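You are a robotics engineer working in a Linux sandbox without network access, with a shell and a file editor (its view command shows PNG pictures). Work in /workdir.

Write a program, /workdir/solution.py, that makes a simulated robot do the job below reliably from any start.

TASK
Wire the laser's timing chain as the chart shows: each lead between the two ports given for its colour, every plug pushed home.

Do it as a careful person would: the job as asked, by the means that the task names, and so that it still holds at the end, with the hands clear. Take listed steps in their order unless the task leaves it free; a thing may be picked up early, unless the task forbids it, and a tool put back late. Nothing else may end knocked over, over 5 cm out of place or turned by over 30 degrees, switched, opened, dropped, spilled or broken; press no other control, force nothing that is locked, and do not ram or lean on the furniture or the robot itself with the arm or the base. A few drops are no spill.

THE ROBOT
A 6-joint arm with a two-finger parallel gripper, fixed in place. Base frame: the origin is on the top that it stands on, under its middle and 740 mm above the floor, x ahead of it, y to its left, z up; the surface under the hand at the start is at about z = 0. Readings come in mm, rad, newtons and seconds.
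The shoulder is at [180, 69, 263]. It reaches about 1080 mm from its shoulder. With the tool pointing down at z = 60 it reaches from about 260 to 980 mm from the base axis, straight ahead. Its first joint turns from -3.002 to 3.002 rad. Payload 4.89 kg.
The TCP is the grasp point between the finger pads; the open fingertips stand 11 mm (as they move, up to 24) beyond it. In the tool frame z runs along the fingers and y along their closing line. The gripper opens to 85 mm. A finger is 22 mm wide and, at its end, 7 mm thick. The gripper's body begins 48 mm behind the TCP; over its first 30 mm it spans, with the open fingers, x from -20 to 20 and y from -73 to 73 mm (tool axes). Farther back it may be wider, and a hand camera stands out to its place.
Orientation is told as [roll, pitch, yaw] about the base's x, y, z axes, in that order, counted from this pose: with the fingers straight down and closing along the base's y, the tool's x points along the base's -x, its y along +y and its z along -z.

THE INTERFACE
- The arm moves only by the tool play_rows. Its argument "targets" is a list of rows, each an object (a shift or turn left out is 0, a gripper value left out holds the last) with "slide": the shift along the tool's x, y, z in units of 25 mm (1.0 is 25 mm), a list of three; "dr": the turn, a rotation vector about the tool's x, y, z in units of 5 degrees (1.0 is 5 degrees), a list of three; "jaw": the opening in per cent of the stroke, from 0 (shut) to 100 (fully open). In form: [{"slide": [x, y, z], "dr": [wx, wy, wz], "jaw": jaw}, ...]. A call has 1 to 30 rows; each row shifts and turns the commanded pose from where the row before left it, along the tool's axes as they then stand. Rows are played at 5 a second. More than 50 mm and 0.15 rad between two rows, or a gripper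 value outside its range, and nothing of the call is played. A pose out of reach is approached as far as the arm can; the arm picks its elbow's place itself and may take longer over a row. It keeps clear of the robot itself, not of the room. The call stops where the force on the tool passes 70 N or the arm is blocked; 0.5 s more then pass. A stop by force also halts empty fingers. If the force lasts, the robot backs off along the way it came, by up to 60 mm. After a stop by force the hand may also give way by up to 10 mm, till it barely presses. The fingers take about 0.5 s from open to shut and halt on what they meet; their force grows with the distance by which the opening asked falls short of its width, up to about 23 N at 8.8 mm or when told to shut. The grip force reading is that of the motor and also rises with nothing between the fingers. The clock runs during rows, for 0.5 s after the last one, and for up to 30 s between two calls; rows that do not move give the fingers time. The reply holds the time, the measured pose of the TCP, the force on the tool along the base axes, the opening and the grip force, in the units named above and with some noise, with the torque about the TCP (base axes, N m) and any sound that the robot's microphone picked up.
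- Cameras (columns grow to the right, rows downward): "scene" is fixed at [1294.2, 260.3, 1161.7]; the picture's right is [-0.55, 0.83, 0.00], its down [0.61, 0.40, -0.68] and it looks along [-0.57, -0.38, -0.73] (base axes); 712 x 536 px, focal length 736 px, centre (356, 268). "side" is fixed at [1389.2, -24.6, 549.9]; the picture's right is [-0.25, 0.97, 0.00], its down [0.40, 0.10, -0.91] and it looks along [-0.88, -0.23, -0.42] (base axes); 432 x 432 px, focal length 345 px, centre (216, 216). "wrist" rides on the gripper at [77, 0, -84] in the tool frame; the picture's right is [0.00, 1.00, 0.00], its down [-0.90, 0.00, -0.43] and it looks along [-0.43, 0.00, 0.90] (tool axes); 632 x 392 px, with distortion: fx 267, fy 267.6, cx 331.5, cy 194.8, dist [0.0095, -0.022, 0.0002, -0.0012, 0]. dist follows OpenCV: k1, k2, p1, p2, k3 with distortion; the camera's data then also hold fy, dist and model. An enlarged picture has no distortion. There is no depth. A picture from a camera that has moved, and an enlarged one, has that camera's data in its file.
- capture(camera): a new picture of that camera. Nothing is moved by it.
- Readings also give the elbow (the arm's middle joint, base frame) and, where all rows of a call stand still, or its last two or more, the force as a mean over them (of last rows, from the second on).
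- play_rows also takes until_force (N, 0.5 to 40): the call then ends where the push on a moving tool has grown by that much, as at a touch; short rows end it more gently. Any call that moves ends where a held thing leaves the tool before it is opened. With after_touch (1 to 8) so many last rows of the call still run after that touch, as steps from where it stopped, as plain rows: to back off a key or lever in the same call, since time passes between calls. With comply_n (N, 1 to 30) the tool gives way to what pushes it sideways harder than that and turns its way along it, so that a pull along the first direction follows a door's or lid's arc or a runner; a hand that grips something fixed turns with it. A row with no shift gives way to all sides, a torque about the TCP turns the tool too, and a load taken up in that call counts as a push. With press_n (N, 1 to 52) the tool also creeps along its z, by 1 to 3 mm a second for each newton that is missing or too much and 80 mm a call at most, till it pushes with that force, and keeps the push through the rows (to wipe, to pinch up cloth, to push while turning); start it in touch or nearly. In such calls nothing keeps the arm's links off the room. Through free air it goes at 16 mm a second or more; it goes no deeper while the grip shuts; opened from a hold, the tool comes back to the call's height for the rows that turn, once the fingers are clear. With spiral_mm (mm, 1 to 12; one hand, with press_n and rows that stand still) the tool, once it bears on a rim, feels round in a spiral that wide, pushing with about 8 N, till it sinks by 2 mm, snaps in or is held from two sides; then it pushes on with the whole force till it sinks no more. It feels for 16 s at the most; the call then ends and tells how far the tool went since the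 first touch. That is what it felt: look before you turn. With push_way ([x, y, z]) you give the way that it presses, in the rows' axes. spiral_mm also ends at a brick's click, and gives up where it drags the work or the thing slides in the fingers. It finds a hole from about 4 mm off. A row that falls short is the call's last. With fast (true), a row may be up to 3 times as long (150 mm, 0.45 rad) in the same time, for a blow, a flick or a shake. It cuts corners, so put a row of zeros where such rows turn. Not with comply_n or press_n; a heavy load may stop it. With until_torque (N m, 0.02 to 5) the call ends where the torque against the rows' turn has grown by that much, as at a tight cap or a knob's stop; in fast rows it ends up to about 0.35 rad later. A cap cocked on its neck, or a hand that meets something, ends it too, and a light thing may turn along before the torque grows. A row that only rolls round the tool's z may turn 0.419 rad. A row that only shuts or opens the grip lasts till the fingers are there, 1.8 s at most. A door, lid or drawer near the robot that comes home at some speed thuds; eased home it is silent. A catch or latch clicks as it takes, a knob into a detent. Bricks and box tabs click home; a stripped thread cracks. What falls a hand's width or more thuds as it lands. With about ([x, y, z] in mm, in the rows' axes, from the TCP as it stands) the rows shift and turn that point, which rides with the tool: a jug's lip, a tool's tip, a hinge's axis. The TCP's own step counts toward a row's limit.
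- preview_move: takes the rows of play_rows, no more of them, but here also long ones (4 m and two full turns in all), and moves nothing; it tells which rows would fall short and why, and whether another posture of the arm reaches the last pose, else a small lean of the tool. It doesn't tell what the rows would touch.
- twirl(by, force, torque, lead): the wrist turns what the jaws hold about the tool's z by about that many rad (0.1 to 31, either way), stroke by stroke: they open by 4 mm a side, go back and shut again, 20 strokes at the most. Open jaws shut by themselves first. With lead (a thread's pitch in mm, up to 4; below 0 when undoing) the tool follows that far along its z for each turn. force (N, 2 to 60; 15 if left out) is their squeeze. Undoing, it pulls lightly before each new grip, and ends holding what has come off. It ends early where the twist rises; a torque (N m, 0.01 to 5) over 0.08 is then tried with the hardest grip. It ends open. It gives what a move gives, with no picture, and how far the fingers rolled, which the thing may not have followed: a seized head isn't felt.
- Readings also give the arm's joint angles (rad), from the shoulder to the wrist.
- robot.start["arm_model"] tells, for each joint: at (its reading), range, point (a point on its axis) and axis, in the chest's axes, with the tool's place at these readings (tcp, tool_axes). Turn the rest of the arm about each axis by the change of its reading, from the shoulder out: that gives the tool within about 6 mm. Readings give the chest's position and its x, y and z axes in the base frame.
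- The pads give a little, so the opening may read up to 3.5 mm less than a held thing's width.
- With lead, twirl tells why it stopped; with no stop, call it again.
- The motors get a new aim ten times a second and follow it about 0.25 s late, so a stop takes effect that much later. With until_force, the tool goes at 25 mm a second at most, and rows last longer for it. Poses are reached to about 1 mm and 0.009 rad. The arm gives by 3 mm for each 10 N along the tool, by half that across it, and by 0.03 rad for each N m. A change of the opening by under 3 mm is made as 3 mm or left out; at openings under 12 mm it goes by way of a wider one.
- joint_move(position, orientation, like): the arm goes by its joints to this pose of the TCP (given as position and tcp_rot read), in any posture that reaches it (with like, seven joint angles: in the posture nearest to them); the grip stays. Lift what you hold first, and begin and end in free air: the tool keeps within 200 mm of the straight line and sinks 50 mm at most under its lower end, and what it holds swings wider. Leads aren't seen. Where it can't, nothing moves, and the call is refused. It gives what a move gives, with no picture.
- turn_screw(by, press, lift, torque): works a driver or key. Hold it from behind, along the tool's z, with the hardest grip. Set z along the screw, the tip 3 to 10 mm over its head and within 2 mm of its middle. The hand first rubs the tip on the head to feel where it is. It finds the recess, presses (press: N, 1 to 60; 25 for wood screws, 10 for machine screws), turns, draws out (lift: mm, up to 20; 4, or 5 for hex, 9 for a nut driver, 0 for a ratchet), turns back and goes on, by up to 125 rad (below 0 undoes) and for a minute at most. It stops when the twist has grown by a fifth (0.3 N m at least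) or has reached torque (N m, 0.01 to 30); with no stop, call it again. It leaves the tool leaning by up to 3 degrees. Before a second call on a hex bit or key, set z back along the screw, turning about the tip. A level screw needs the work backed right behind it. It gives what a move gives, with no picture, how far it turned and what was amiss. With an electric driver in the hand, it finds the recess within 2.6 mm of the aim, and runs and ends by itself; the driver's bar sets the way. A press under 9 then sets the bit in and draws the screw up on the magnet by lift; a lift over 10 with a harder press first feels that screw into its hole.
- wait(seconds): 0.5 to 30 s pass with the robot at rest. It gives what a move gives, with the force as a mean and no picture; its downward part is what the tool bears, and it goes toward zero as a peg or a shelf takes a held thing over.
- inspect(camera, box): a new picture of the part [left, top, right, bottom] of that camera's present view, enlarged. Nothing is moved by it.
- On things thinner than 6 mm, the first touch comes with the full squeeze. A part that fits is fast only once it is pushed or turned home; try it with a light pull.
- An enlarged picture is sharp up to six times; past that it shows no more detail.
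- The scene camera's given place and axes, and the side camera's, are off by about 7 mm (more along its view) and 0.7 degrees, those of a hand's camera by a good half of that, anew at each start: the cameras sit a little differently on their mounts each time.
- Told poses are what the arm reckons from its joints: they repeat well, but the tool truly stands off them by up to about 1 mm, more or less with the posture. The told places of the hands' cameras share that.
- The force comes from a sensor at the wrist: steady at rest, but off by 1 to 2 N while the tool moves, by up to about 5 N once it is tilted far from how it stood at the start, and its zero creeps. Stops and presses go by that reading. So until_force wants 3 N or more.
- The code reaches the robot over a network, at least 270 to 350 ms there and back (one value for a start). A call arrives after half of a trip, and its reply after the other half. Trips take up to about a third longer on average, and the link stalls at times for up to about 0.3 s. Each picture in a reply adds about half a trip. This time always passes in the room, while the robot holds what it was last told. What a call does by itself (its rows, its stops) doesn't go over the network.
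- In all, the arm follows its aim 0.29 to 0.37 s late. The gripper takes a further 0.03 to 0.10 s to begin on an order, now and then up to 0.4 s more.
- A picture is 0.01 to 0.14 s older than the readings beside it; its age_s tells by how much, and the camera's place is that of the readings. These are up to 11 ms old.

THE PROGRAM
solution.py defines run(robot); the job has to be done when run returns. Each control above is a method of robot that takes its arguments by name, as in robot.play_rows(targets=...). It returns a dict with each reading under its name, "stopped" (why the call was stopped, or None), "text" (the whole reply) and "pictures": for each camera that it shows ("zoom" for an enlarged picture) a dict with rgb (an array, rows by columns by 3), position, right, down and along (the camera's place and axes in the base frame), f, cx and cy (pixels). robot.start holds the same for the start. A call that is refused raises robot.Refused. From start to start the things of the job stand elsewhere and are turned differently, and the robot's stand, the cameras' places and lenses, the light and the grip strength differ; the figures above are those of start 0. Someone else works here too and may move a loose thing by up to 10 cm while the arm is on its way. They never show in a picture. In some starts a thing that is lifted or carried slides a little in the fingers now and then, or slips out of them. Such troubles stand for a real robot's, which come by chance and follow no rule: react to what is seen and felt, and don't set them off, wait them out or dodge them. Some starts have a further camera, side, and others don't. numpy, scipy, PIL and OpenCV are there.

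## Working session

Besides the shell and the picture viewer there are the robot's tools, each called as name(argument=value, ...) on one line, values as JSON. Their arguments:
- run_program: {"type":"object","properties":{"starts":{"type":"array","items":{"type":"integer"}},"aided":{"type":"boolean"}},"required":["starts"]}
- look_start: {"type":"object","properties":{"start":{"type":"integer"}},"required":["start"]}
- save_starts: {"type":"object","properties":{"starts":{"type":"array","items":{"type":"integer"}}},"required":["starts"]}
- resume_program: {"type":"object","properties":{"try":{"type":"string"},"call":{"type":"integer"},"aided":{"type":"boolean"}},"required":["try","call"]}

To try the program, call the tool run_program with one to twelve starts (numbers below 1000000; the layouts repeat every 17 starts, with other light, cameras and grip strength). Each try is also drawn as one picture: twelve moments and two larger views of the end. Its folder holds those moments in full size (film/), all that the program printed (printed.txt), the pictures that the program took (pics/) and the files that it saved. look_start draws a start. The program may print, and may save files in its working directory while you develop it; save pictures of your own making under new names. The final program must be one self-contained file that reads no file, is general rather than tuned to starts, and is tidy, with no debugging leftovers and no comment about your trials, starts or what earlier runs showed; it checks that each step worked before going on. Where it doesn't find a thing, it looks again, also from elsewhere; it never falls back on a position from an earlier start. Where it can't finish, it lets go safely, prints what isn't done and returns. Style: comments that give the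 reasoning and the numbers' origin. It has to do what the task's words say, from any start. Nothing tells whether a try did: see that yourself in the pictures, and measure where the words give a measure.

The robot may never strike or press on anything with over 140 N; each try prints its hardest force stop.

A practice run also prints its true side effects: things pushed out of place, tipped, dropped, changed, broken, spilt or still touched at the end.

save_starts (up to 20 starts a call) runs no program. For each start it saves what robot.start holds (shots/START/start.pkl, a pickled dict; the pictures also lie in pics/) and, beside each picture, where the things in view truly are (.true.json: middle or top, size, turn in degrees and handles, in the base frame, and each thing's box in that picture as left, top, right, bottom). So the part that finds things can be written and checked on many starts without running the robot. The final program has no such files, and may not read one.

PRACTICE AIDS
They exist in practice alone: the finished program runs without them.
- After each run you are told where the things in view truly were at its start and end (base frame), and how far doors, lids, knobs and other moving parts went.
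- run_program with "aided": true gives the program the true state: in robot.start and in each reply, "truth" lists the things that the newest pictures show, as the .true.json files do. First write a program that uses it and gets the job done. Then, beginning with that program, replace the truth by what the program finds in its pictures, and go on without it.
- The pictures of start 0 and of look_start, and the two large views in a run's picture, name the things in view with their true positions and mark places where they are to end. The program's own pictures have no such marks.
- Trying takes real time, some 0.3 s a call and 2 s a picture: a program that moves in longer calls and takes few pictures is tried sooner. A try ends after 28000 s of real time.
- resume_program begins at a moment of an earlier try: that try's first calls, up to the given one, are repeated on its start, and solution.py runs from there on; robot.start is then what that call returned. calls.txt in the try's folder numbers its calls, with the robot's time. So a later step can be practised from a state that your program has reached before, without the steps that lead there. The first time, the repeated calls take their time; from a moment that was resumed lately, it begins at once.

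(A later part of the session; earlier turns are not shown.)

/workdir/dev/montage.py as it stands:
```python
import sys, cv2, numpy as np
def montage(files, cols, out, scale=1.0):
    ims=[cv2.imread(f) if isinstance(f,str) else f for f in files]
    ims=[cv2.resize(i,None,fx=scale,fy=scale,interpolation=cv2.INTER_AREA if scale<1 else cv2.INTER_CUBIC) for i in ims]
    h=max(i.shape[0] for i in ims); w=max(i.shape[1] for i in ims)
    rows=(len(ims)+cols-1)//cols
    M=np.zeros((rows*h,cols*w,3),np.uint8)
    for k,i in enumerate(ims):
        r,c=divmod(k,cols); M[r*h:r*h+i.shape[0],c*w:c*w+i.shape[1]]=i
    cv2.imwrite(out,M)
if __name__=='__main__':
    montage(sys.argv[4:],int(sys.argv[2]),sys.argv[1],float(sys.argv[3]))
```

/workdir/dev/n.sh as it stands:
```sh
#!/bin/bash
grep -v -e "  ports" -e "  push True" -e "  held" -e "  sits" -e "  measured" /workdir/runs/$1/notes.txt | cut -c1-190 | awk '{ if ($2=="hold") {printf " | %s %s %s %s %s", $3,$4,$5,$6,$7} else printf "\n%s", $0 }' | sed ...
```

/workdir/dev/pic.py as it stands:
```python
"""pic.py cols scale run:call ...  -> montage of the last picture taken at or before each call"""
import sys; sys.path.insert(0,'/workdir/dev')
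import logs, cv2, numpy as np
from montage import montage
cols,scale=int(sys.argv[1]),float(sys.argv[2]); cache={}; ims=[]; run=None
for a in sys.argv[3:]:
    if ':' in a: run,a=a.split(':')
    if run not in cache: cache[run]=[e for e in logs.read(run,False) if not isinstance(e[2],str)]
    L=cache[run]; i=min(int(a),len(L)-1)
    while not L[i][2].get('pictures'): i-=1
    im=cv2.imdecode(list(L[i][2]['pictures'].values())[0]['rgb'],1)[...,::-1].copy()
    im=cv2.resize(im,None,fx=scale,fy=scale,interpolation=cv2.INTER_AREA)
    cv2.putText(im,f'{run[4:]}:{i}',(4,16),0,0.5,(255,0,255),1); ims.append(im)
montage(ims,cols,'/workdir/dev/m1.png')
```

View /workdir/runs/023_start4/film.png

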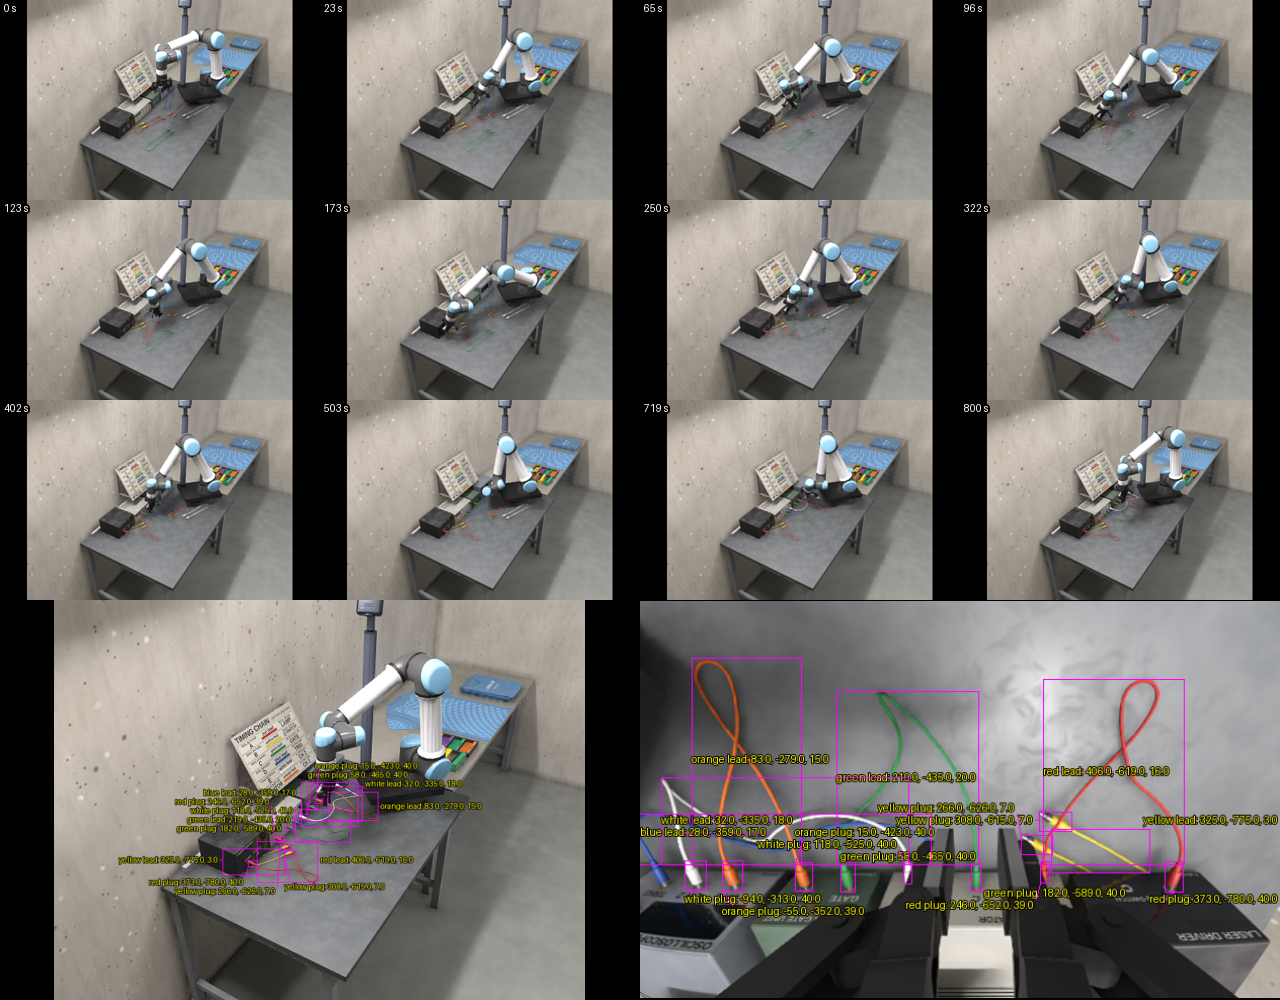

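```bash
cd /workdir/dev; python3 logs.py 023_start4 93 106 | cut -c1-230; python3 pic.py 3 0.8 023_start4:37 95 97 99 105 399
```

```text
93 inspect {'camera': 'wrist', 'box': [221, 94, 442, 232]}
94 play_rows 4 {} t 178.8 [290.3, -687.6, 229.6] [0.006, 0.077, -2.358] F [0.9, 0.3, 0.7] w 19.6  {}
95 inspect {'camera': 'wrist', 'box': [150, 0, 512, 225]}
96 play_rows 14 {} t 184.6 [357.1, -602.2, 87.1] [0.007, -0.356, 2.072] F [1.4, 0.1, 0.5] w 25.6  {}
97 inspect {'camera': 'wrist', 'box': [309, 80, 534, 219]}
98 play_rows 2 {} t 186.5 [313.5, -627.4, 87.2] [-0.004, -0.349, 2.077] F [0.8, -0.4, 0.8] w 25.6  {}
99 inspect {'camera': 'wrist', 'box': [223, 83, 446, 221]}
100 play_rows 1 {} t 188.5 [311.6, -623.3, 66.9] [0.002, -0.363, 2.093] F [0.5, 0.8, 0.5] w 25.6  {}
101 play_rows 1 {'until_force': 6.0} t 191.2 [311.4, -623.4, 33.7] [0.004, -0.365, 2.093] F [-0.1, -0.5, 2.8] w 25.6 stopped in row 1: the force on the tool changed by as much a {'stopped in row 1': "the force on the tool changed 
102 play_rows 1 {} t 192.4 [311.3, -623.4, 33.7] [0.004, -0.363, 2.093] F [-0.1, 0.1, 2.5] w 25.6  {}
103 play_rows 6 {} t 194.7 [320.7, -639.1, 93.7] [-0.003, -0.365, 2.086] F [0.6, 0.6, 0.2] w 25.6  {}
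104 play_rows 14 {} t 199.5 [248.0, -699.3, 229.6] [0.004, 0.073, -2.351] F [1.3, 0.3, 0.1] w 25.6  {}
105 inspect {'camera': 'wrist', 'box': [150, 0, 512, 225]}
```

View /workdir/dev/m1.png

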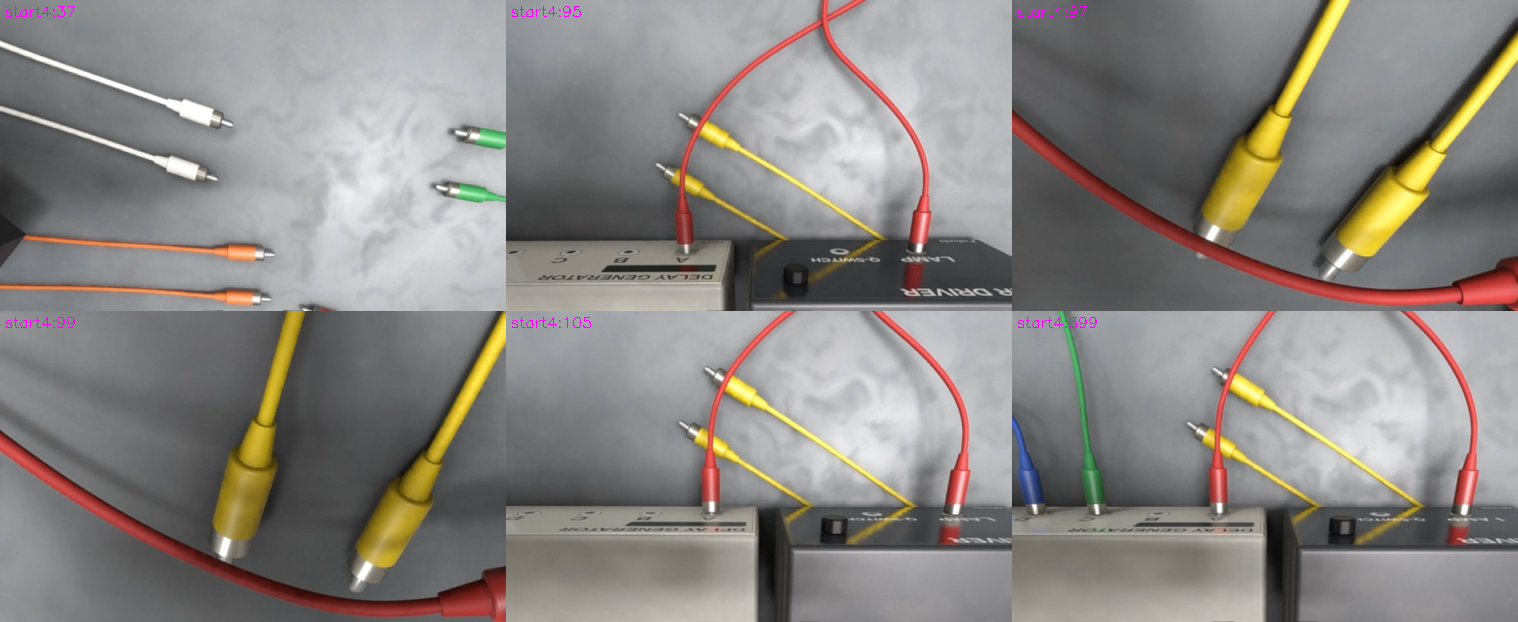

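run_program(starts=[0,1,3,6,7,8,9], aided=true)

```text
start 0: the program ran to its end; ended at 841 s after 443 calls; force stops 0; side effects: none; picture: runs/024_start0/film.png
truly, at the start (base frame, mm): green lead middle [746.0, -208.0, 3.0]; green plug middle [610.0, -123.0, 6.0], turned 63.0 degrees; green plug middle [592.0, -162.0, 6.0], turned 65.0 degrees; white lead middle [364.0, -169.0, 3.0]; white plug middle [476.0, -55.0, 7.0], turned -65.0 degrees; white plug middle [502.0, -89.0, 7.0], turned -130.0 degrees; red lead middle [726.0, -263.0, 3.0]; red plug middle [571.0, -246.0, 6.0], turned -93.0 degrees; red plug middle [564.0, -275.0, 6.0], turned -90.0 degrees; orange lead middle [276.0, -120.0, 4.0]; orange plug middle [424.0, -187.0, 7.0], turned 25.0 degrees; orange plug middle [396.0, -225.0, 7.0], turned -118.0 degrees; yellow lead middle [782.0, -323.0, 3.0]; yellow plug middle [622.0, -331.0, 7.0], turned 93.0 degrees; yellow plug middle [630.0, -373.0, 7.0], turned 59.0 degrees; blue lead middle [194.0, -388.0, 3.0]
truly, at the end (base frame, mm): green lead middle [499.0, -321.0, 22.0]; green plug middle [370.0, -438.0, 40.0], turned 1.0 degrees; green plug middle [545.0, -438.0, 40.0], turned 3.0 degrees; white lead middle [301.0, -333.0, 26.0]; white plug middle [155.0, -438.0, 40.0], turned 180.0 degrees; white plug middle [455.0, -438.0, 40.0], turned 5.0 degrees; red lead middle [692.0, -291.0, 17.0]; red plug middle [635.0, -438.0, 40.0], turned 5.0 degrees; red plug middle [820.0, -421.0, 40.0], turned -179.0 degrees; orange lead middle [247.0, -290.0, 15.0]; orange plug middle [210.0, -438.0, 40.0], turned 175.0 degrees; orange plug middle [310.0, -438.0, 40.0], turned 161.0 degrees; yellow lead middle [739.0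, -346.0, 15.0]; yellow plug middle [760.0, -423.0, 40.0], turned -179.0 degrees; yellow plug middle [590.0, -438.0, 40.0], turned 22.0 degrees; blue lead middle [281.0, -382.0, 18.0]
All twelve plugs are home.
real 529 s, cpu 32 s

start 1: the program ran to its end; ended at 768 s after 415 calls; force stops 0; side effects: none; picture: runs/024_start1/film.png
truly, at the start (base frame, mm): green lead middle [839.0, -145.0, 3.0]; green plug middle [678.0, -124.0, 7.0], turned 82.0 degrees; green plug middle [683.0, -163.0, 7.0], turned 92.0 degrees; white lead middle [343.0, -104.0, 3.0]; white plug middle [496.0, -59.0, 7.0], turned 107.0 degrees; white plug middle [503.0, -101.0, 7.0], turned -91.0 degrees; red lead middle [674.0, -97.0, 4.0]; red plug middle [531.0, -165.0, 7.0], turned -52.0 degrees; red plug middle [556.0, -200.0, 7.0], turned -52.0 degrees; orange lead middle [290.0, -264.0, 4.0]; orange plug middle [453.0, -244.0, 6.0], turned 95.0 degrees; orange plug middle [443.0, -293.0, 6.0], turned 87.0 degrees; yellow lead middle [735.0, -253.0, 3.0]; yellow plug middle [582.0, -308.0, 7.0], turned -62.0 degrees; yellow plug middle [605.0, -344.0, 7.0], turned 115.0 degrees; blue lead middle [221.0, -283.0, 3.0]
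truly, at the end (base frame, mm): green lead middle [532.0, -299.0, 21.0]; green plug middle [370.0, -388.0, 40.0], turned 177.0 degrees; green plug middle [545.0, -388.0, 39.0], turned 45.0 degrees; white lead middle [306.0, -274.0, 19.0]; white plug middle [155.0, -388.0, 40.0], turned -13.0 degrees; white plug middle [455.0, -388.0, 40.0], turned 150.0 degrees; red lead middle [684.0, -266.0, 21.0]; red plug middle [815.0, -388.0, 40.0], turned 179.0 degrees; red plug middle [635.0, -388.0, 40.0], turned 63.0 degrees; orange lead middle [202.0, -270.0, 15.0]; orange plug middle [210.0, -388.0, 40.0], turned 2.0 degrees; orange plug middle [310.0, -388.0, 40.0], turned 3.0 degrees; yellow lead middle [682.0, -252.0, 13.0]; yellow plug middle [755.0, -388.0, 40.0], turned 133.0 degrees; yellow plug middle [590.0, -388.0, 40.0], turned 92.0 degrees; blue lead middle [288.0, -326.0, 25.0]
All twelve plugs are home.
real 504 s, cpu 25 s

start 3: the program ran to its end; ended at 862 s after 444 calls; force stops 0; side effects: none; picture: runs/024_start3/film.png
truly, at the start (base frame, mm): green lead middle [815.0, -238.0, 4.0]; green plug middle [672.0, -173.0, 6.0], turned 82.0 degrees; green plug middle [655.0, -211.0, 7.0], turned 115.0 degrees; white lead middle [232.0, -221.0, 3.0]; white plug middle [361.0, -119.0, 7.0], turned 98.0 degrees; white plug middle [377.0, -163.0, 7.0], turned -44.0 degrees; red lead middle [782.0, -227.0, 4.0]; red plug middle [623.0, -255.0, 6.0], turned 105.0 degrees; red plug middle [637.0, -293.0, 6.0], turned 109.0 degrees; orange lead middle [268.0, -179.0, 4.0]; orange plug middle [424.0, -218.0, 7.0], turned 70.0 degrees; orange plug middle [408.0, -258.0, 7.0], turned 75.0 degrees; yellow lead middle [697.0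, -332.0, 3.0]; yellow plug middle [539.0, -303.0, 7.0], turned -56.0 degrees; yellow plug middle [558.0, -341.0, 7.0], turned 111.0 degrees; blue lead middle [270.0, -402.0, 3.0]
truly, at the end (base frame, mm): green lead middle [469.0, -340.0, 16.0]; green plug middle [545.0, -438.0, 40.0], turned 176.0 degrees; green plug middle [370.0, -438.0, 40.0], turned 180.0 degrees; white lead middle [309.0, -313.0, 22.0]; white plug middle [152.0, -410.0, 40.0], turned -6.0 degrees; white plug middle [455.0, -438.0, 40.0], turned 179.0 degrees; red lead middle [725.0, -303.0, 15.0]; red plug middle [815.0, -438.0, 40.0], turned -176.0 degrees; red plug middle [635.0, -438.0, 40.0], turned 158.0 degrees; orange lead middle [265.0, -283.0, 14.0]; orange plug middle [207.0, -414.0, 40.0], turned -2.0 degrees; orange plug middle [310.0, -438.0, 40.0], turned 84.0 degrees; yellow lead middle [753.0, -392.0, 15.0]; yellow plug middle [755.0, -438.0, 40.0], turned 4.0 degrees; yellow plug middle [590.0, -438.0, 40.0], turned 36.0 degrees; blue lead middle [301.0, -343.0, 17.0]
white lead to E: the fingers came down on something
All twelve plugs are home.
real 572 s, cpu 33 s

start 6: the program ran to its end; ended at 952 s after 482 calls; force stops 0; side effects: none; picture: runs/024_start6/film.png
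truly, at the start (base frame, mm): green lead middle [694.0, -33.0, 3.0]; green plug middle [536.0, -63.0, 7.0], turned -62.0 degrees; green plug middle [550.0, -103.0, 7.0], turned 98.0 degrees; white lead middle [318.0, -193.0, 3.0]; white plug middle [473.0, -145.0, 7.0], turned 108.0 degrees; white plug middle [476.0, -188.0, 7.0], turned -86.0 degrees; red lead middle [774.0, -193.0, 3.0]; red plug middle [616.0, -171.0, 7.0], turned -80.0 degrees; red plug middle [615.0, -214.0, 7.0], turned 79.0 degrees; orange lead middle [235.0, -254.0, 3.0]; orange plug middle [382.0, -191.0, 7.0], turned 106.0 degrees; orange plug middle [394.0, -234.0, 7.0], turned -88.0 degrees; yellow lead middle [699.0, -356.0, 3.0]; yellow plug middle [560.0, -276.0, 7.0], turned -102.0 degrees; yellow plug middle [544.0, -315.0, 7.0], turned 57.0 degrees; blue lead middle [185.0, -364.0, 3.0]
truly, at the end (base frame, mm): green lead middle [461.0, -237.0, 16.0]; green plug middle [370.0, -388.0, 40.0], turned -179.0 degrees; green plug middle [545.0, -388.0, 40.0], turned 8.0 degrees; white lead middle [303.0, -280.0, 20.0]; white plug middle [155.0, -388.0, 39.0], turned 25.0 degrees; white plug middle [455.0, -388.0, 40.0], turned 22.0 degrees; red lead middle [727.0, -250.0, 18.0]; red plug middle [815.0, -388.0, 40.0], turned 178.0 degrees; red plug middle [635.0, -388.0, 40.0], turned 21.0 degrees; orange lead middle [252.0, -239.0, 15.0]; orange plug middle [210.0, -388.0, 40.0], turned 9.0 degrees; orange plug middle [310.0, -388.0, 40.0], turned 7.0 degrees; yellow lead middle [684.0, -252.0, 14.0]; yellow plug middle [755.0, -388.0, 39.0], turned 89.0 degrees; yellow plug middle [590.0, -388.0, 40.0], turned 166.0 degrees; blue lead middle [296.0, -358.0, 12.0]
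blue lead to TRIG: the lead is caught
orange lead to CH 1: the fingers came down on something
orange lead to CH 1: the lead is caught
orange lead to CH 1: the lead is caught
orange lead to CH 1: the lead is caught
orange lead to CH 1: the lead is caught
orange lead to CH 1: the lead is caught
All twelve plugs are home.
real 567 s, cpu 42 s

start 7: the program ran to its end; ended at 959 s after 478 calls; force stops 0; side effects: none; picture: runs/024_start7/film.png
truly, at the start (base frame, mm): green lead middle [838.0, -11.0, 3.0]; green plug middle [681.0, 18.0, 7.0], turned -82.0 degrees; green plug middle [679.0, -25.0, 7.0], turned 77.0 degrees; white lead middle [245.0, -24.0, 3.0]; white plug middle [386.0, 59.0, 7.0], turned -79.0 degrees; white plug middle [396.0, 17.0, 7.0], turned 107.0 degrees; red lead middle [622.0, -248.0, 3.0]; red plug middle [468.0, -211.0, 7.0], turned 78.0 degrees; red plug middle [459.0, -253.0, 7.0], turned 34.0 degrees; orange lead middle [317.0, -2.0, 4.0]; orange plug middle [471.0, -51.0, 6.0], turned -113.0 degrees; orange plug middle [449.0, -89.0, 7.0], turned -112.0 degrees; yellow lead middle [815.0, -228.0, 3.0]; yellow plug middle [658.0, -193.0, 7.0], turned -53.0 degrees; yellow plug middle [656.0, -246.0, 7.0], turned 114.0 degrees; blue lead middle [236.0, -205.0, 3.0]
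truly, at the end (base frame, mm): green lead middle [470.0, -152.0, 16.0]; green plug middle [370.0, -288.0, 40.0], turned -179.0 degrees; green plug middle [545.0, -288.0, 40.0], turned 94.0 degrees; white lead middle [302.0, -176.0, 17.0]; white plug middle [154.0, -255.0, 40.0], turned -11.0 degrees; white plug middle [455.0, -288.0, 40.0], turned 4.0 degrees; red lead middle [722.0, -162.0, 14.0]; red plug middle [815.0, -288.0, 40.0], turned 180.0 degrees; red plug middle [635.0, -288.0, 40.0], turned 0.0 degrees; orange lead middle [269.0, -151.0, 18.0]; orange plug middle [310.0, -288.0, 40.0], turned 177.0 degrees; orange plug middle [208.0, -266.0, 40.0], turned -9.0 degrees; yellow lead middle [706.0, -166.0, 14.0]; yellow plug middle [755.0, -288.0, 40.0], turned 172.0 degrees; yellow plug middle [590.0, -288.0, 40.0], turned 6.0 degrees; blue lead middle [618.0, -185.0, 14.0]
orange lead to MONITOR: the fingers came down on something
orange lead to MONITOR: the fingers came down on something
orange lead to CH 1: the fingers shut to 3.2 mm
Not done: no plug in TRIG.
real 702 s, cpu 58 s

start 8: the program ran to its end; ended at 857 s after 452 calls; force stops 0; side effects: none; picture: runs/024_start8/film.png
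truly, at the start (base frame, mm): green lead middle [591.0, -154.0, 3.0]; green plug middle [451.0, -231.0, 7.0], turned -43.0 degrees; green plug middle [477.0, -266.0, 7.0], turned 116.0 degrees; white lead middle [243.0, -65.0, 3.0]; white plug middle [395.0, -115.0, 7.0], turned 67.0 degrees; white plug middle [380.0, -149.0, 7.0], turned -152.0 degrees; red lead middle [810.0, -188.0, 3.0]; red plug middle [652.0, -213.0, 7.0], turned 140.0 degrees; red plug middle [664.0, -254.0, 7.0], turned 114.0 degrees; orange lead middle [355.0, -51.0, 3.0]; orange plug middle [503.0, -114.0, 7.0], turned 108.0 degrees; orange plug middle [481.0, -151.0, 7.0], turned 71.0 degrees; yellow lead middle [730.0, -201.0, 3.0]; yellow plug middle [590.0, -277.0, 6.0], turned 127.0 degrees; yellow plug middle [614.0, -312.0, 6.0], turned 129.0 degrees; blue lead middle [220.0, -288.0, 3.0]
truly, at the end (base frame, mm): green lead middle [510.0, -330.0, 22.0]; green plug middle [370.0, -388.0, 40.0], turned 2.0 degrees; green plug middle [545.0, -388.0, 40.0], turned 179.0 degrees; white lead middle [311.0, -266.0, 17.0]; white plug middle [156.0, -372.0, 40.0], turned 9.0 degrees; white plug middle [455.0, -388.0, 40.0], turned 160.0 degrees; red lead middle [722.0, -269.0, 17.0]; red plug middle [635.0, -388.0, 40.0], turned 173.0 degrees; red plug middle [818.0, -373.0, 40.0], turned 179.0 degrees; orange lead middle [277.0, -233.0, 14.0]; orange plug middle [211.0, -375.0, 40.0], turned 173.0 degrees; orange plug middle [310.0, -388.0, 39.0], turned 31.0 degrees; yellow lead middle [677.0, -243.0, 17.0]; yellow plug middle [758.0, -373.0, 40.0], turned 178.0 degrees; yellow plug middle [590.0, -388.0, 40.0], turned 178.0 degrees; blue lead middle [303.0, -294.0, 16.0]
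All twelve plugs are home.
real 529 s, cpu 36 s

start 9: the program ran to its end; ended at 787 s after 403 calls; force stops 0; side effects: none; picture: runs/024_start9/film.png
truly, at the start (base frame, mm): green lead middle [756.0, -111.0, 3.0]; green plug middle [596.0, -131.0, 7.0], turned -65.0 degrees; green plug middle [607.0, -172.0, 7.0], turned 94.0 degrees; white lead middle [353.0, -174.0, 6.0]; white plug middle [492.0, -167.0, 7.0], turned 123.0 degrees; white plug middle [511.0, -206.0, 7.0], turned 120.0 degrees; red lead middle [727.0, -302.0, 3.0]; red plug middle [594.0, -241.0, 7.0], turned -124.0 degrees; red plug middle [567.0, -275.0, 7.0], turned 47.0 degrees; orange lead middle [263.0, -116.0, 3.0]; orange plug middle [414.0, -170.0, 7.0], turned -137.0 degrees; orange plug middle [394.0, -208.0, 7.0], turned -131.0 degrees; yellow lead middle [780.0, -366.0, 3.0]; yellow plug middle [628.0, -331.0, 7.0], turned -100.0 degrees; yellow plug middle [618.0, -373.0, 7.0], turned 74.0 degrees; blue lead middle [324.0, -413.0, 3.0]
truly, at the end (base frame, mm): green lead middle [461.0, -286.0, 16.0]; green plug middle [370.0, -438.0, 40.0], turned 179.0 degrees; green plug middle [545.0, -438.0, 40.0], turned 113.0 degrees; white lead middle [308.0, -329.0, 21.0]; white plug middle [155.0, -438.0, 40.0], turned 15.0 degrees; white plug middle [455.0, -438.0, 39.0], turned 45.0 degrees; red lead middle [706.0, -283.0, 16.0]; red plug middle [816.0, -401.0, 40.0], turned 14.0 degrees; red plug middle [635.0, -438.0, 40.0], turned 15.0 degrees; orange lead middle [232.0, -295.0, 20.0]; orange plug middle [210.0, -438.0, 40.0], turned 1.0 degrees; orange plug middle [310.0, -438.0, 40.0], turned 26.0 degrees; yellow lead middle [738.0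, -369.0, 13.0]; yellow plug middle [757.0, -414.0, 40.0], turned -126.0 degrees; yellow plug middle [590.0, -438.0, 39.0], turned 76.0 degrees; blue lead middle [303.0, -349.0, 21.0]
All twelve plugs are home.
real 491 s, cpu 31 s
```

run_program(starts=[10,11,12,13,14,15,16], aided=true)

```text
start 10: the program ran to its end; ended at 926 s after 470 calls; force stops 0; side effects: none; picture: runs/025_start10/film.png
truly, at the start (base frame, mm): green lead middle [822.0, -247.0, 3.0]; green plug middle [691.0, -154.0, 7.0], turned -71.0 degrees; green plug middle [671.0, -192.0, 7.0], turned 16.0 degrees; white lead middle [221.0, -223.0, 3.0]; white plug middle [359.0, -143.0, 7.0], turned 121.0 degrees; white plug middle [376.0, -183.0, 7.0], turned -77.0 degrees; red lead middle [806.0, -351.0, 3.0]; red plug middle [651.0, -313.0, 7.0], turned 63.0 degrees; red plug middle [646.0, -357.0, 6.0], turned -95.0 degrees; orange lead middle [306.0, -329.0, 3.0]; orange plug middle [450.0, -259.0, 7.0], turned -172.0 degrees; orange plug middle [463.0, -300.0, 7.0], turned 109.0 degrees; yellow lead middle [730.0, -342.0, 5.0]; yellow plug middle [576.0, -373.0, 7.0], turned 98.0 degrees; yellow plug middle [590.0, -413.0, 7.0], turned 106.0 degrees; blue lead middle [208.0, -456.0, 3.0]
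truly, at the end (base frame, mm): green lead middle [465.0, -287.0, 14.0]; green plug middle [370.0, -438.0, 40.0], turned 176.0 degrees; green plug middle [545.0, -438.0, 39.0], turned 142.0 degrees; white lead middle [307.0, -324.0, 20.0]; white plug middle [155.0, -438.0, 39.0], turned 22.0 degrees; white plug middle [455.0, -438.0, 40.0], turned 167.0 degrees; red lead middle [734.0, -361.0, 19.0]; red plug middle [635.0, -438.0, 40.0], turned 179.0 degrees; red plug middle [822.0, -423.0, 39.0], turned 177.0 degrees; orange lead middle [239.0, -293.0, 15.0]; orange plug middle [210.0, -438.0, 40.0], turned 161.0 degrees; orange plug middle [310.0, -438.0, 40.0], turned 22.0 degrees; yellow lead middle [681.0, -308.0, 14.0]; yellow plug middle [762.0, -422.0, 40.0], turned 14.0 degrees; yellow plug middle [591.0, -438.0, 39.0], turned 4.0 degrees; blue lead middle [292.0, -412.0, 10.0]
All twelve plugs are home.
real 545 s, cpu 42 s

start 11: the program ran to its end; ended at 896 s after 468 calls; force stops 0; side effects: none; picture: runs/025_start11/film.png
truly, at the start (base frame, mm): green lead middle [738.0, -145.0, 3.0]; green plug middle [583.0, -186.0, 7.0], turned -57.0 degrees; green plug middle [600.0, -225.0, 7.0], turned 102.0 degrees; white lead middle [272.0, -164.0, 3.0]; white plug middle [430.0, -191.0, 7.0], turned 81.0 degrees; white plug middle [417.0, -232.0, 7.0], turned -117.0 degrees; red lead middle [583.0, -402.0, 3.0]; red plug middle [434.0, -343.0, 7.0], turned -94.0 degrees; red plug middle [424.0, -384.0, 7.0], turned 66.0 degrees; orange lead middle [171.0, -200.0, 3.0]; orange plug middle [326.0, -241.0, 7.0], turned 76.0 degrees; orange plug middle [309.0, -281.0, 7.0], turned -122.0 degrees; yellow lead middle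 [798.0, -366.0, 3.0]; yellow plug middle [638.0, -363.0, 7.0], turned -73.0 degrees; yellow plug middle [642.0, -405.0, 7.0], turned 86.0 degrees; blue lead middle [171.0, -328.0, 3.0]
truly, at the end (base frame, mm): green lead middle [411.0, -287.0, 15.0]; green plug middle [320.0, -438.0, 40.0], turned 179.0 degrees; green plug middle [495.0, -438.0, 40.0], turned 16.0 degrees; white lead middle [259.0, -314.0, 20.0]; white plug middle [104.0, -415.0, 40.0], turned -1.0 degrees; white plug middle [405.0, -438.0, 40.0], turned 167.0 degrees; red lead middle [696.0, -387.0, 15.0]; red plug middle [765.0, -438.0, 40.0], turned -3.0 degrees; red plug middle [585.0, -438.0, 40.0], turned -179.0 degrees; orange lead middle [171.0, -295.0, 14.0]; orange plug middle [159.0, -415.0, 40.0], turned 13.0 degrees; orange plug middle [260.0, -438.0, 40.0], turned 177.0 degrees; yellow lead middle [704.0, -341.0, 21.0]; yellow plug middle [540.0, -438.0, 40.0], turned 7.0 degrees; yellow plug middle [705.0, -438.0, 40.0], turned 173.0 degrees; blue lead middle [252.0, -315.0, 14.0]
yellow lead to Q-SWITCH: the plug has slid out of line in the fingers
All twelve plugs are home.
real 616 s, cpu 52 s

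start 12: the program ran to its end; ended at 877 s after 431 calls; force stops 0; side effects: none; picture: runs/025_start12/film.png
truly, at the start (base frame, mm): green lead middle [715.0, -38.0, 3.0]; green plug middle [570.0, -106.0, 7.0], turned -47.0 degrees; green plug middle [593.0, -142.0, 7.0], turned 112.0 degrees; white lead middle [314.0, -124.0, 3.0]; white plug middle [474.0, -134.0, 7.0], turned 88.0 degrees; white plug middle [465.0, -177.0, 7.0], turned -110.0 degrees; red lead middle [605.0, -308.0, 3.0]; red plug middle [455.0, -365.0, 7.0], turned -51.0 degrees; red plug middle [475.0, -403.0, 7.0], turned 108.0 degrees; orange lead middle [297.0, -326.0, 3.0]; orange plug middle [421.0, -224.0, 7.0], turned 131.0 degrees; orange plug middle [444.0, -261.0, 7.0], turned -69.0 degrees; yellow lead middle [761.0, -370.0, 3.0]; yellow plug middle [601.0, -366.0, 7.0], turned -73.0 degrees; yellow plug middle [606.0, -409.0, 7.0], turned 86.0 degrees; blue lead middle [172.0, -384.0, 3.0]
truly, at the end (base frame, mm): green lead middle [462.0, -287.0, 16.0]; green plug middle [370.0, -438.0, 40.0], turned -173.0 degrees; green plug middle [545.0, -438.0, 40.0], turned 177.0 degrees; white lead middle [310.0, -316.0, 19.0]; white plug middle [154.0, -421.0, 40.0], turned 2.0 degrees; white plug middle [455.0, -438.0, 40.0], turned 29.0 degrees; red lead middle [726.0, -296.0, 19.0]; red plug middle [815.0, -438.0, 40.0], turned 29.0 degrees; red plug middle [635.0, -438.0, 40.0], turned 160.0 degrees; orange lead middle [223.0, -312.0, 13.0]; orange plug middle [209.0, -425.0, 40.0], turned 113.0 degrees; orange plug middle [310.0, -438.0, 40.0], turned 9.0 degrees; yellow lead middle [720.0, -307.0, 17.0]; yellow plug middle [590.0, -438.0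, 40.0], turned 140.0 degrees; yellow plug middle [755.0, -438.0, 40.0], turned 180.0 degrees; blue lead middle [301.0, -357.0, 23.0]
All twelve plugs are home.
real 535 s, cpu 66 s

start 13: the program ran to its end; ended at 820 s after 437 calls; force stops 0; side effects: none; picture: runs/025_start13/film.png
truly, at the start (base frame, mm): green lead middle [830.0, -71.0, 3.0]; green plug middle [679.0, -18.0, 7.0], turned -91.0 degrees; green plug middle [670.0, -60.0, 7.0], turned 68.0 degrees; white lead middle [216.0, -215.0, 3.0]; white plug middle [330.0, -102.0, 7.0], turned 142.0 degrees; white plug middle [356.0, -136.0, 7.0], turned -155.0 degrees; red lead middle [737.0, -236.0, 3.0]; red plug middle [601.0, -202.0, 7.0], turned -121.0 degrees; red plug middle [577.0, -237.0, 7.0], turned 48.0 degrees; orange lead middle [300.0, -188.0, 5.0]; orange plug middle [463.0, -190.0, 7.0], turned 127.0 degrees; orange plug middle [444.0, -229.0, 7.0], turned -126.0 degrees; yellow lead middle [824.0, -317.0, 3.0]; yellow plug middle [679.0, -263.0, 7.0], turned -112.0 degrees; yellow plug middle [662.0, -301.0, 7.0], turned 62.0 degrees; blue lead middle [201.0, -362.0, 3.0]
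truly, at the end (base frame, mm): green lead middle [460.0, -250.0, 20.0]; green plug middle [370.0, -388.0, 40.0], turned 163.0 degrees; green plug middle [545.0, -388.0, 40.0], turned 101.0 degrees; white lead middle [275.0, -311.0, 25.0]; white plug middle [155.0, -388.0, 39.0], turned 107.0 degrees; white plug middle [455.0, -388.0, 40.0], turned 38.0 degrees; red lead middle [702.0, -345.0, 18.0]; red plug middle [816.0, -364.0, 40.0], turned 17.0 degrees; red plug middle [635.0, -388.0, 40.0], turned 108.0 degrees; orange lead middle [198.0, -271.0, 17.0]; orange plug middle [210.0, -388.0, 40.0], turned 168.0 degrees; orange plug middle [310.0, -388.0, 40.0], turned 171.0 degrees; yellow lead middle [744.0, -322.0, 13.0]; yellow plug middle [757.0, -375.0, 40.0], turned 16.0 degrees; yellow plug middle [590.0, -388.0, 40.0], turned 17.0 degrees; blue lead middle [284.0, -337.0, 18.0]
All twelve plugs are home.
real 529 s, cpu 35 s

start 14: the program ran to its end; ended at 798 s after 422 calls; force stops 0; side effects: none; picture: runs/025_start14/film.png
truly, at the start (base frame, mm): green lead middle [752.0, -150.0, 3.0]; green plug middle [595.0, -122.0, 7.0], turned -82.0 degrees; green plug middle [593.0, -165.0, 7.0], turned 77.0 degrees; white lead middle [171.0, -192.0, 3.0]; white plug middle [330.0, -172.0, 7.0], turned 99.0 degrees; white plug middle [329.0, -215.0, 7.0], turned -107.0 degrees; red lead middle [823.0, -338.0, 3.0]; red plug middle [665.0, -308.0, 7.0], turned -80.0 degrees; red plug middle [663.0, -350.0, 7.0], turned -80.0 degrees; orange lead middle [303.0, -137.0, 3.0]; orange plug middle [463.0, -125.0, 7.0], turned 96.0 degrees; orange plug middle [461.0, -168.0, 7.0], turned -103.0 degrees; yellow lead middle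 [691.0, -398.0, 3.0]; yellow plug middle [552.0, -318.0, 7.0], turned -79.0 degrees; yellow plug middle [536.0, -358.0, 7.0], turned 33.0 degrees; blue lead middle [312.0, -246.0, 3.0]
truly, at the end (base frame, mm): green lead middle [461.0, -300.0, 20.0]; green plug middle [370.0, -438.0, 40.0], turned -180.0 degrees; green plug middle [545.0, -438.0, 40.0], turned 172.0 degrees; white lead middle [261.0, -381.0, 16.0]; white plug middle [155.0, -438.0, 40.0], turned 179.0 degrees; white plug middle [455.0, -438.0, 40.0], turned 20.0 degrees; red lead middle [735.0, -362.0, 14.0]; red plug middle [635.0, -438.0, 40.0], turned 25.0 degrees; red plug middle [811.0, -405.0, 40.0], turned 32.0 degrees; orange lead middle [250.0, -290.0, 15.0]; orange plug middle [210.0, -438.0, 40.0], turned 171.0 degrees; orange plug middle [310.0, -438.0, 40.0], turned 65.0 degrees; yellow lead middle [745.0, -389.0, 13.0]; yellow plug middle [754.0, -421.0, 40.0], turned -177.0 degrees; yellow plug middle [590.0, -438.0, 40.0], turned 172.0 degrees; blue lead middle [277.0, -407.0, 16.0]
All twelve plugs are home.
real 435 s, cpu 29 s

start 15: the program ran to its end; ended at 765 s after 420 calls; force stops 0; side effects: none; picture: runs/025_start15/film.png
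truly, at the start (base frame, mm): green lead middle [808.0, -109.0, 3.0]; green plug middle [648.0, -106.0, 7.0], turned -73.0 degrees; green plug middle [653.0, -149.0, 7.0], turned 86.0 degrees; white lead middle [327.0, -195.0, 3.0]; white plug middle [438.0, -78.0, 7.0], turned 138.0 degrees; white plug middle [463.0, -114.0, 7.0], turned -65.0 degrees; red lead middle [617.0, -251.0, 3.0]; red plug middle [474.0, -256.0, 7.0], turned -102.0 degrees; red plug middle [462.0, -297.0, 7.0], turned 67.0 degrees; orange lead middle [316.0, -153.0, 4.0]; orange plug middle [475.0, -173.0, 7.0], turned -78.0 degrees; orange plug middle [458.0, -236.0, 7.0], turned 118.0 degrees; yellow lead middle [710.0, -276.0, 3.0]; yellow plug middle [550.0, -290.0, 7.0], turned -73.0 degrees; yellow plug middle [560.0, -332.0, 7.0], turned 92.0 degrees; blue lead middle [225.0, -315.0, 3.0]
truly, at the end (base frame, mm): green lead middle [523.0, -276.0, 20.0]; green plug middle [370.0, -388.0, 40.0], turned 176.0 degrees; green plug middle [545.0, -388.0, 40.0], turned 4.0 degrees; white lead middle [296.0, -290.0, 24.0]; white plug middle [155.0, -388.0, 40.0], turned 2.0 degrees; white plug middle [455.0, -388.0, 40.0], turned 3.0 degrees; red lead middle [645.0, -276.0, 36.0]; red plug middle [813.0, -369.0, 39.0], turned 112.0 degrees; red plug middle [635.0, -388.0, 40.0], turned 173.0 degrees; orange lead middle [252.0, -239.0, 15.0]; orange plug middle [210.0, -388.0, 40.0], turned 25.0 degrees; orange plug middle [310.0, -388.0, 40.0], turned 8.0 degrees; yellow lead middle [632.0, -256.0, 23.0]; yellow plug middle [754.0, -378.0, 40.0], turned -178.0 degrees; yellow plug middle [590.0, -388.0, 40.0], turned 155.0 degrees; blue lead middle [280.0, -354.0, 18.0]
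red lead to LAMP: the fingers came down on something
All twelve plugs are home.
real 495 s, cpu 26 s

start 16: the program ran to its end; ended at 852 s after 419 calls; force stops 0; side effects: none; picture: runs/025_start16/film.png
truly, at the start (base frame, mm): green lead middle [681.0, -130.0, 3.0]; green plug middle [521.0, -119.0, 7.0], turned -76.0 degrees; green plug middle [524.0, -162.0, 7.0], turned 83.0 degrees; white lead middle [384.0, -107.0, 3.0]; white plug middle [500.0, 4.0, 7.0], turned 135.0 degrees; white plug middle [525.0, -31.0, 7.0], turned -63.0 degrees; red lead middle [730.0, -226.0, 3.0]; red plug middle [571.0, -206.0, 7.0], turned -79.0 degrees; red plug middle [571.0, -249.0, 7.0], turned 80.0 degrees; orange lead middle [332.0, -262.0, 3.0]; orange plug middle [462.0, -263.0, 7.0], turned 131.0 degrees; orange plug middle [485.0, -300.0, 7.0], turned -69.0 degrees; yellow lead middle [713.0, -315.0, 3.0]; yellow plug middle [553.0, -323.0, 7.0], turned -69.0 degrees; yellow plug middle [561.0, -365.0, 7.0], turned 90.0 degrees; blue lead middle [219.0, -375.0, 3.0]
truly, at the end (base frame, mm): green lead middle [461.0, -237.0, 15.0]; green plug middle [370.0, -388.0, 39.0], turned 44.0 degrees; green plug middle [545.0, -388.0, 40.0], turned 3.0 degrees; white lead middle [299.0, -270.0, 22.0]; white plug middle [155.0, -388.0, 40.0], turned 46.0 degrees; white plug middle [455.0, -388.0, 40.0], turned 6.0 degrees; red lead middle [742.0, -265.0, 18.0]; red plug middle [819.0, -384.0, 40.0], turned 14.0 degrees; red plug middle [635.0, -388.0, 40.0], turned 32.0 degrees; orange lead middle [285.0, -262.0, 19.0]; orange plug middle [210.0, -388.0, 40.0], turned 18.0 degrees; orange plug middle [310.0, -388.0, 39.0],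 turned 38.0 degrees; yellow lead middle [733.0, -290.0, 17.0]; yellow plug middle [591.0, -388.0, 40.0], turned 7.0 degrees; yellow plug middle [759.0, -385.0, 40.0], turned 24.0 degrees; blue lead middle [281.0, -353.0, 16.0]
All twelve plugs are home.
real 511 s, cpu 51 s
```

```bash
cd /workdir/dev; rm -rf ../runs/02[1-5]_start*/pics; for r in 024_start3 024_start6 024_start7 025_start11 025_start15; do echo "#### $r"; ./n.sh $r | grep -v "| 20, 38, 5.5) -*[07] 0$"; done; grep -h "push False" ../runs/02[45]*/notes.txt | cut -c1-200
```

```text
#### 024_start3

[35] costs {'TRIG': 2.0, 'CH 2': 1.0} {}
[91] == blue D [-117.   78.] 126 0.98  | 12, 39, 2.4) 0 -9
[264] == white E [-200.  306.] 129 0.74 {'orange'} | 27, 32, 5.5) 0 0
[270] !! white lead to E: the fingers came down on something
[274] == green C [127. 263.] -126 0.95 {'red'}
[274]   laying [156. 242.  27.] to [228. 316.  29.] -28 skew 0 r 2.0 {'red'}
[344] == white E [-200.  306.] 129 0.72 {'orange'}
[345]   laying [-233.  279.   25.] to [-200.  184.   27.] -28 skew 0 r 2.0 {'orange'}
[444] !! All twelve plugs are home.
[444] !! real 572 s, cpu 33 s
#### 024_start6

[37] costs {'TRIG': 2.0, 'CH 2': 1.0, 'CH 1': 1.0} {}
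[93] == blue D [-205.   64.] 105 0.97  | 12, 39, 2.4) 0 -9
[121] == blue TRIG [-144.  161.] 87 0.98 
[121]   laying [-267.  132.   25.] to [-214.  124.   27.] -28 skew 0 r 2.0 set()
[125] !! blue lead to TRIG: the lead is caught
[129] == blue TRIG [-144.  163.] 84 0.98 
[129]   laying [-267.  133.   25.] to [-232.  130.   27.] -18 skew 0 r 2.0 set()
[253] == orange CH 1 [-166.  212.] 102 0.96 
[253]   laying [-200.  205.   27.] to [-201.  138.   29.] -18 skew 0 r 2.0 set()
[255] !! orange lead to CH 1: the fingers came down on something
[259] == orange CH 1 [-166.  213.] 102 0.96 
[260]   laying [-175.  211.   27.] to [-175.  135.   29.] -18 skew 0 r 6.5 set()
[265] !! orange lead to CH 1: the lead is caught
[271] == orange CH 1 [-165.  211.] 105 0.95 
[271]   laying [-159.  212.   27.] to [-160.  132.   29.] -18 skew 0 r 6.5 set()
[275] !! orange lead to CH 1: the lead is caught
[279] == orange CH 1 [-164.  208.] 105 0.95 
[279]   laying [-173.  206.   27.] to [-176.  131.   29.] -18 skew 0 r 6.5 set()
[283] !! orange lead to CH 1: the lead is caught
[288] == orange CH 1 [-162.  205.] 102 0.95 
[288]   laying [-171.  203.   27.] to [-175.  128.   29.] -18 skew 0 r 6.5 set()
[292] !! orange lead to CH 1: the lead is caught
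[297] == orange CH 1 [-161.  207.] 102 0.94 
[297]   laying [-170.  205.   27.] to [-174.  130.   29.] -18 skew 0 r 6.5 set()
[301] !! orange lead to CH 1: the lead is caught
[307] == orange CH 1 [-161.  207.] 96 0.94 
[307]   laying [-163.  206.   27.] to [-167.  129.   29.] -18 skew 0 r 6.5 set()
[482] !! All twelve plugs are home.
[482] !! real 567 s, cpu 42 s
#### 024_start7

[36] costs {'TRIG': 99, 'CH 2': 7.0, 'MONITOR': 1.0, 'CH 1': 2.0} {'CH 1': {'CH 2'}}
[36] == blue D [-157.   61.] 84 0.97  | 27, 38, 5.5) -14 0
[65] == yellow B [115.  60.] -87 0.98  | 12, 39, 2.4) 0 9
[125] == red A [-82.  51.] -96 0.96 {'orange', 'yellow', 'blue'} | 12, 39, 2.4) 7 17
[154] == red LAMP [-44.  91.] -90 0.98 {'orange', 'yellow', 'blue'} | 27, 38, 5.5) 0 0
[248] == white E [-152.  321.] 114 0.87 {'orange'} | 8, 44, 5.5) 0 0
[277] == white CH 2 [-161.  363.] 117 0.84 
[277]   laying [-163.  362.   25.] to [-134.  157.   27.] -55 skew 0 r 6.5 set()
[285] == white CH 2 [-133.  159.] 54 0.85 
[291]   laying [-168.  184.   25.] to [-184.  232.   27.] 18 skew 0 r 2.0 set()
[300] == white CH 2 [-140.  222.] 69 0.87  | 12, 53, 5.5) -7 0
[342] == orange MONITOR [-61. 214.] 117 0.93 {'green', 'white'} | 12, 39, 2.4) 0 0
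[348] !! orange lead to MONITOR: the fingers came down on something
[352] == orange MONITOR [-61. 213.] 117 0.93 {'green', 'white'}
[352]   laying [-117.  184.   25.] to [-172.  257.   27.] 28 skew 0 r 2.0 {'green', 'white'}
[368] !! orange lead to MONITOR: the fingers came down on something
[374] == orange CH 1 [-277.  190.] 114 0.75 
[374]   laying [-272.  192.   27.] to [-223.   80.   29.] -28 skew 0 r 6.5 set()
[377] !! orange lead to CH 1: the fingers shut to 3.2 mm
[383] == orange MONITOR [-79. 222.] 96 0.86 {'white'}
[383]   laying [-122.  218.   25.] to [-166.  307.   27.] 28 skew 0 r 2.0 {'white'}
[391] == orange MONITOR [-126.  329.] 129 0.94 {'white'}
[391]   laying [-153.  307.   27.] to [-106.  168.   29.] -40 skew 0 r 2.0 {'white'}
[478] !! Not done: no plug in TRIG.
[478] !! real 702 s, cpu 58 s
#### 025_start11

[35] costs {'TRIG': 3.0, 'CH 2': 2.0, 'CH 1': 1.0} {}
[63] == blue TRIG [-179.   17.] 57 0.98 
[63]   laying [-215.   41.   27.] to [-79. 145.  29.] 55 skew -25 r 2.0 set()
[99] == orange MONITOR [-190.  165.] 66 0.97 {'blue'} | 20, 44, 5.5) 0 0
[127] == orange CH 1 [-155.  224.] 60 0.96  | 16, 38, 5.5) 0 0
[245] == yellow Q-SWITCH [143.  34.] -54 0.97  | 35, 38, 5.5) 7 0
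[271]   push False 3.0/0 1.0/0 -0.3/0 -1.6/0 -2.5/3 -2.7/7 -3.2/9 -4.5/11 -7.1/8 -9.2/6 -10.6/6 -12.6/7 -13.4/7 -15.1/10 [-1. 10. -3.]
[274] !! yellow lead to Q-SWITCH: the plug has slid out of line in the fingers
[278] == yellow Q-SWITCH [225.  26.] 18 0.98 
[278]   laying [212.  67.  25.] to [325. 153.  27.] 40 skew 0 r 2.0 set()
[344] == red A [-68.  70.] -102 0.93 {'yellow', 'blue', 'orange'}
[344]   laying [-25.  61.  27.] to [36. 96. 29.] -18 skew 50 r 2.0 {'yellow', 'blue', 'orange'}
[468] !! All twelve plugs are home.
[468] !! real 616 s, cpu 52 s
#### 025_start15

[37] costs {'TRIG': 2.0, 'CH 2': 1.0, 'CH 1': 1.0} {}
[65] == yellow Q-SWITCH [  8. 116.] -78 0.98  | 12, 39, 2.4) 0 0
[184] !! red lead to LAMP: the fingers came down on something
[188] == red LAMP [-68. 148.] -105 0.97 {'yellow'}
[188]   laying [-27. 138.  25.] to [  0. 325.  27.] -55 skew 0 r 2.0 {'yellow'}
[420] !! All twelve plugs are home.
[420] !! real 495 s, cpu 26 s
[151]   push False 2.6/0 0.3/0 -0.6/0 -2.9/0 -3.7/0 -6.3/0 -6.9/2 -7.9/4 -8.9/6 -10.6/8 -11.2/12 -11.7/15 -12.0/18 -15.5/12 [-3. 12.  0.]
[271]   push False 3.0/0 1.0/0 -0.3/0 -1.6/0 -2.5/3 -2.7/7 -3.2/9 -4.5/11 -7.1/8 -9.2/6 -10.6/6 -12.6/7 -13.4/7 -15.1/10 [-1. 10. -3.]
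```

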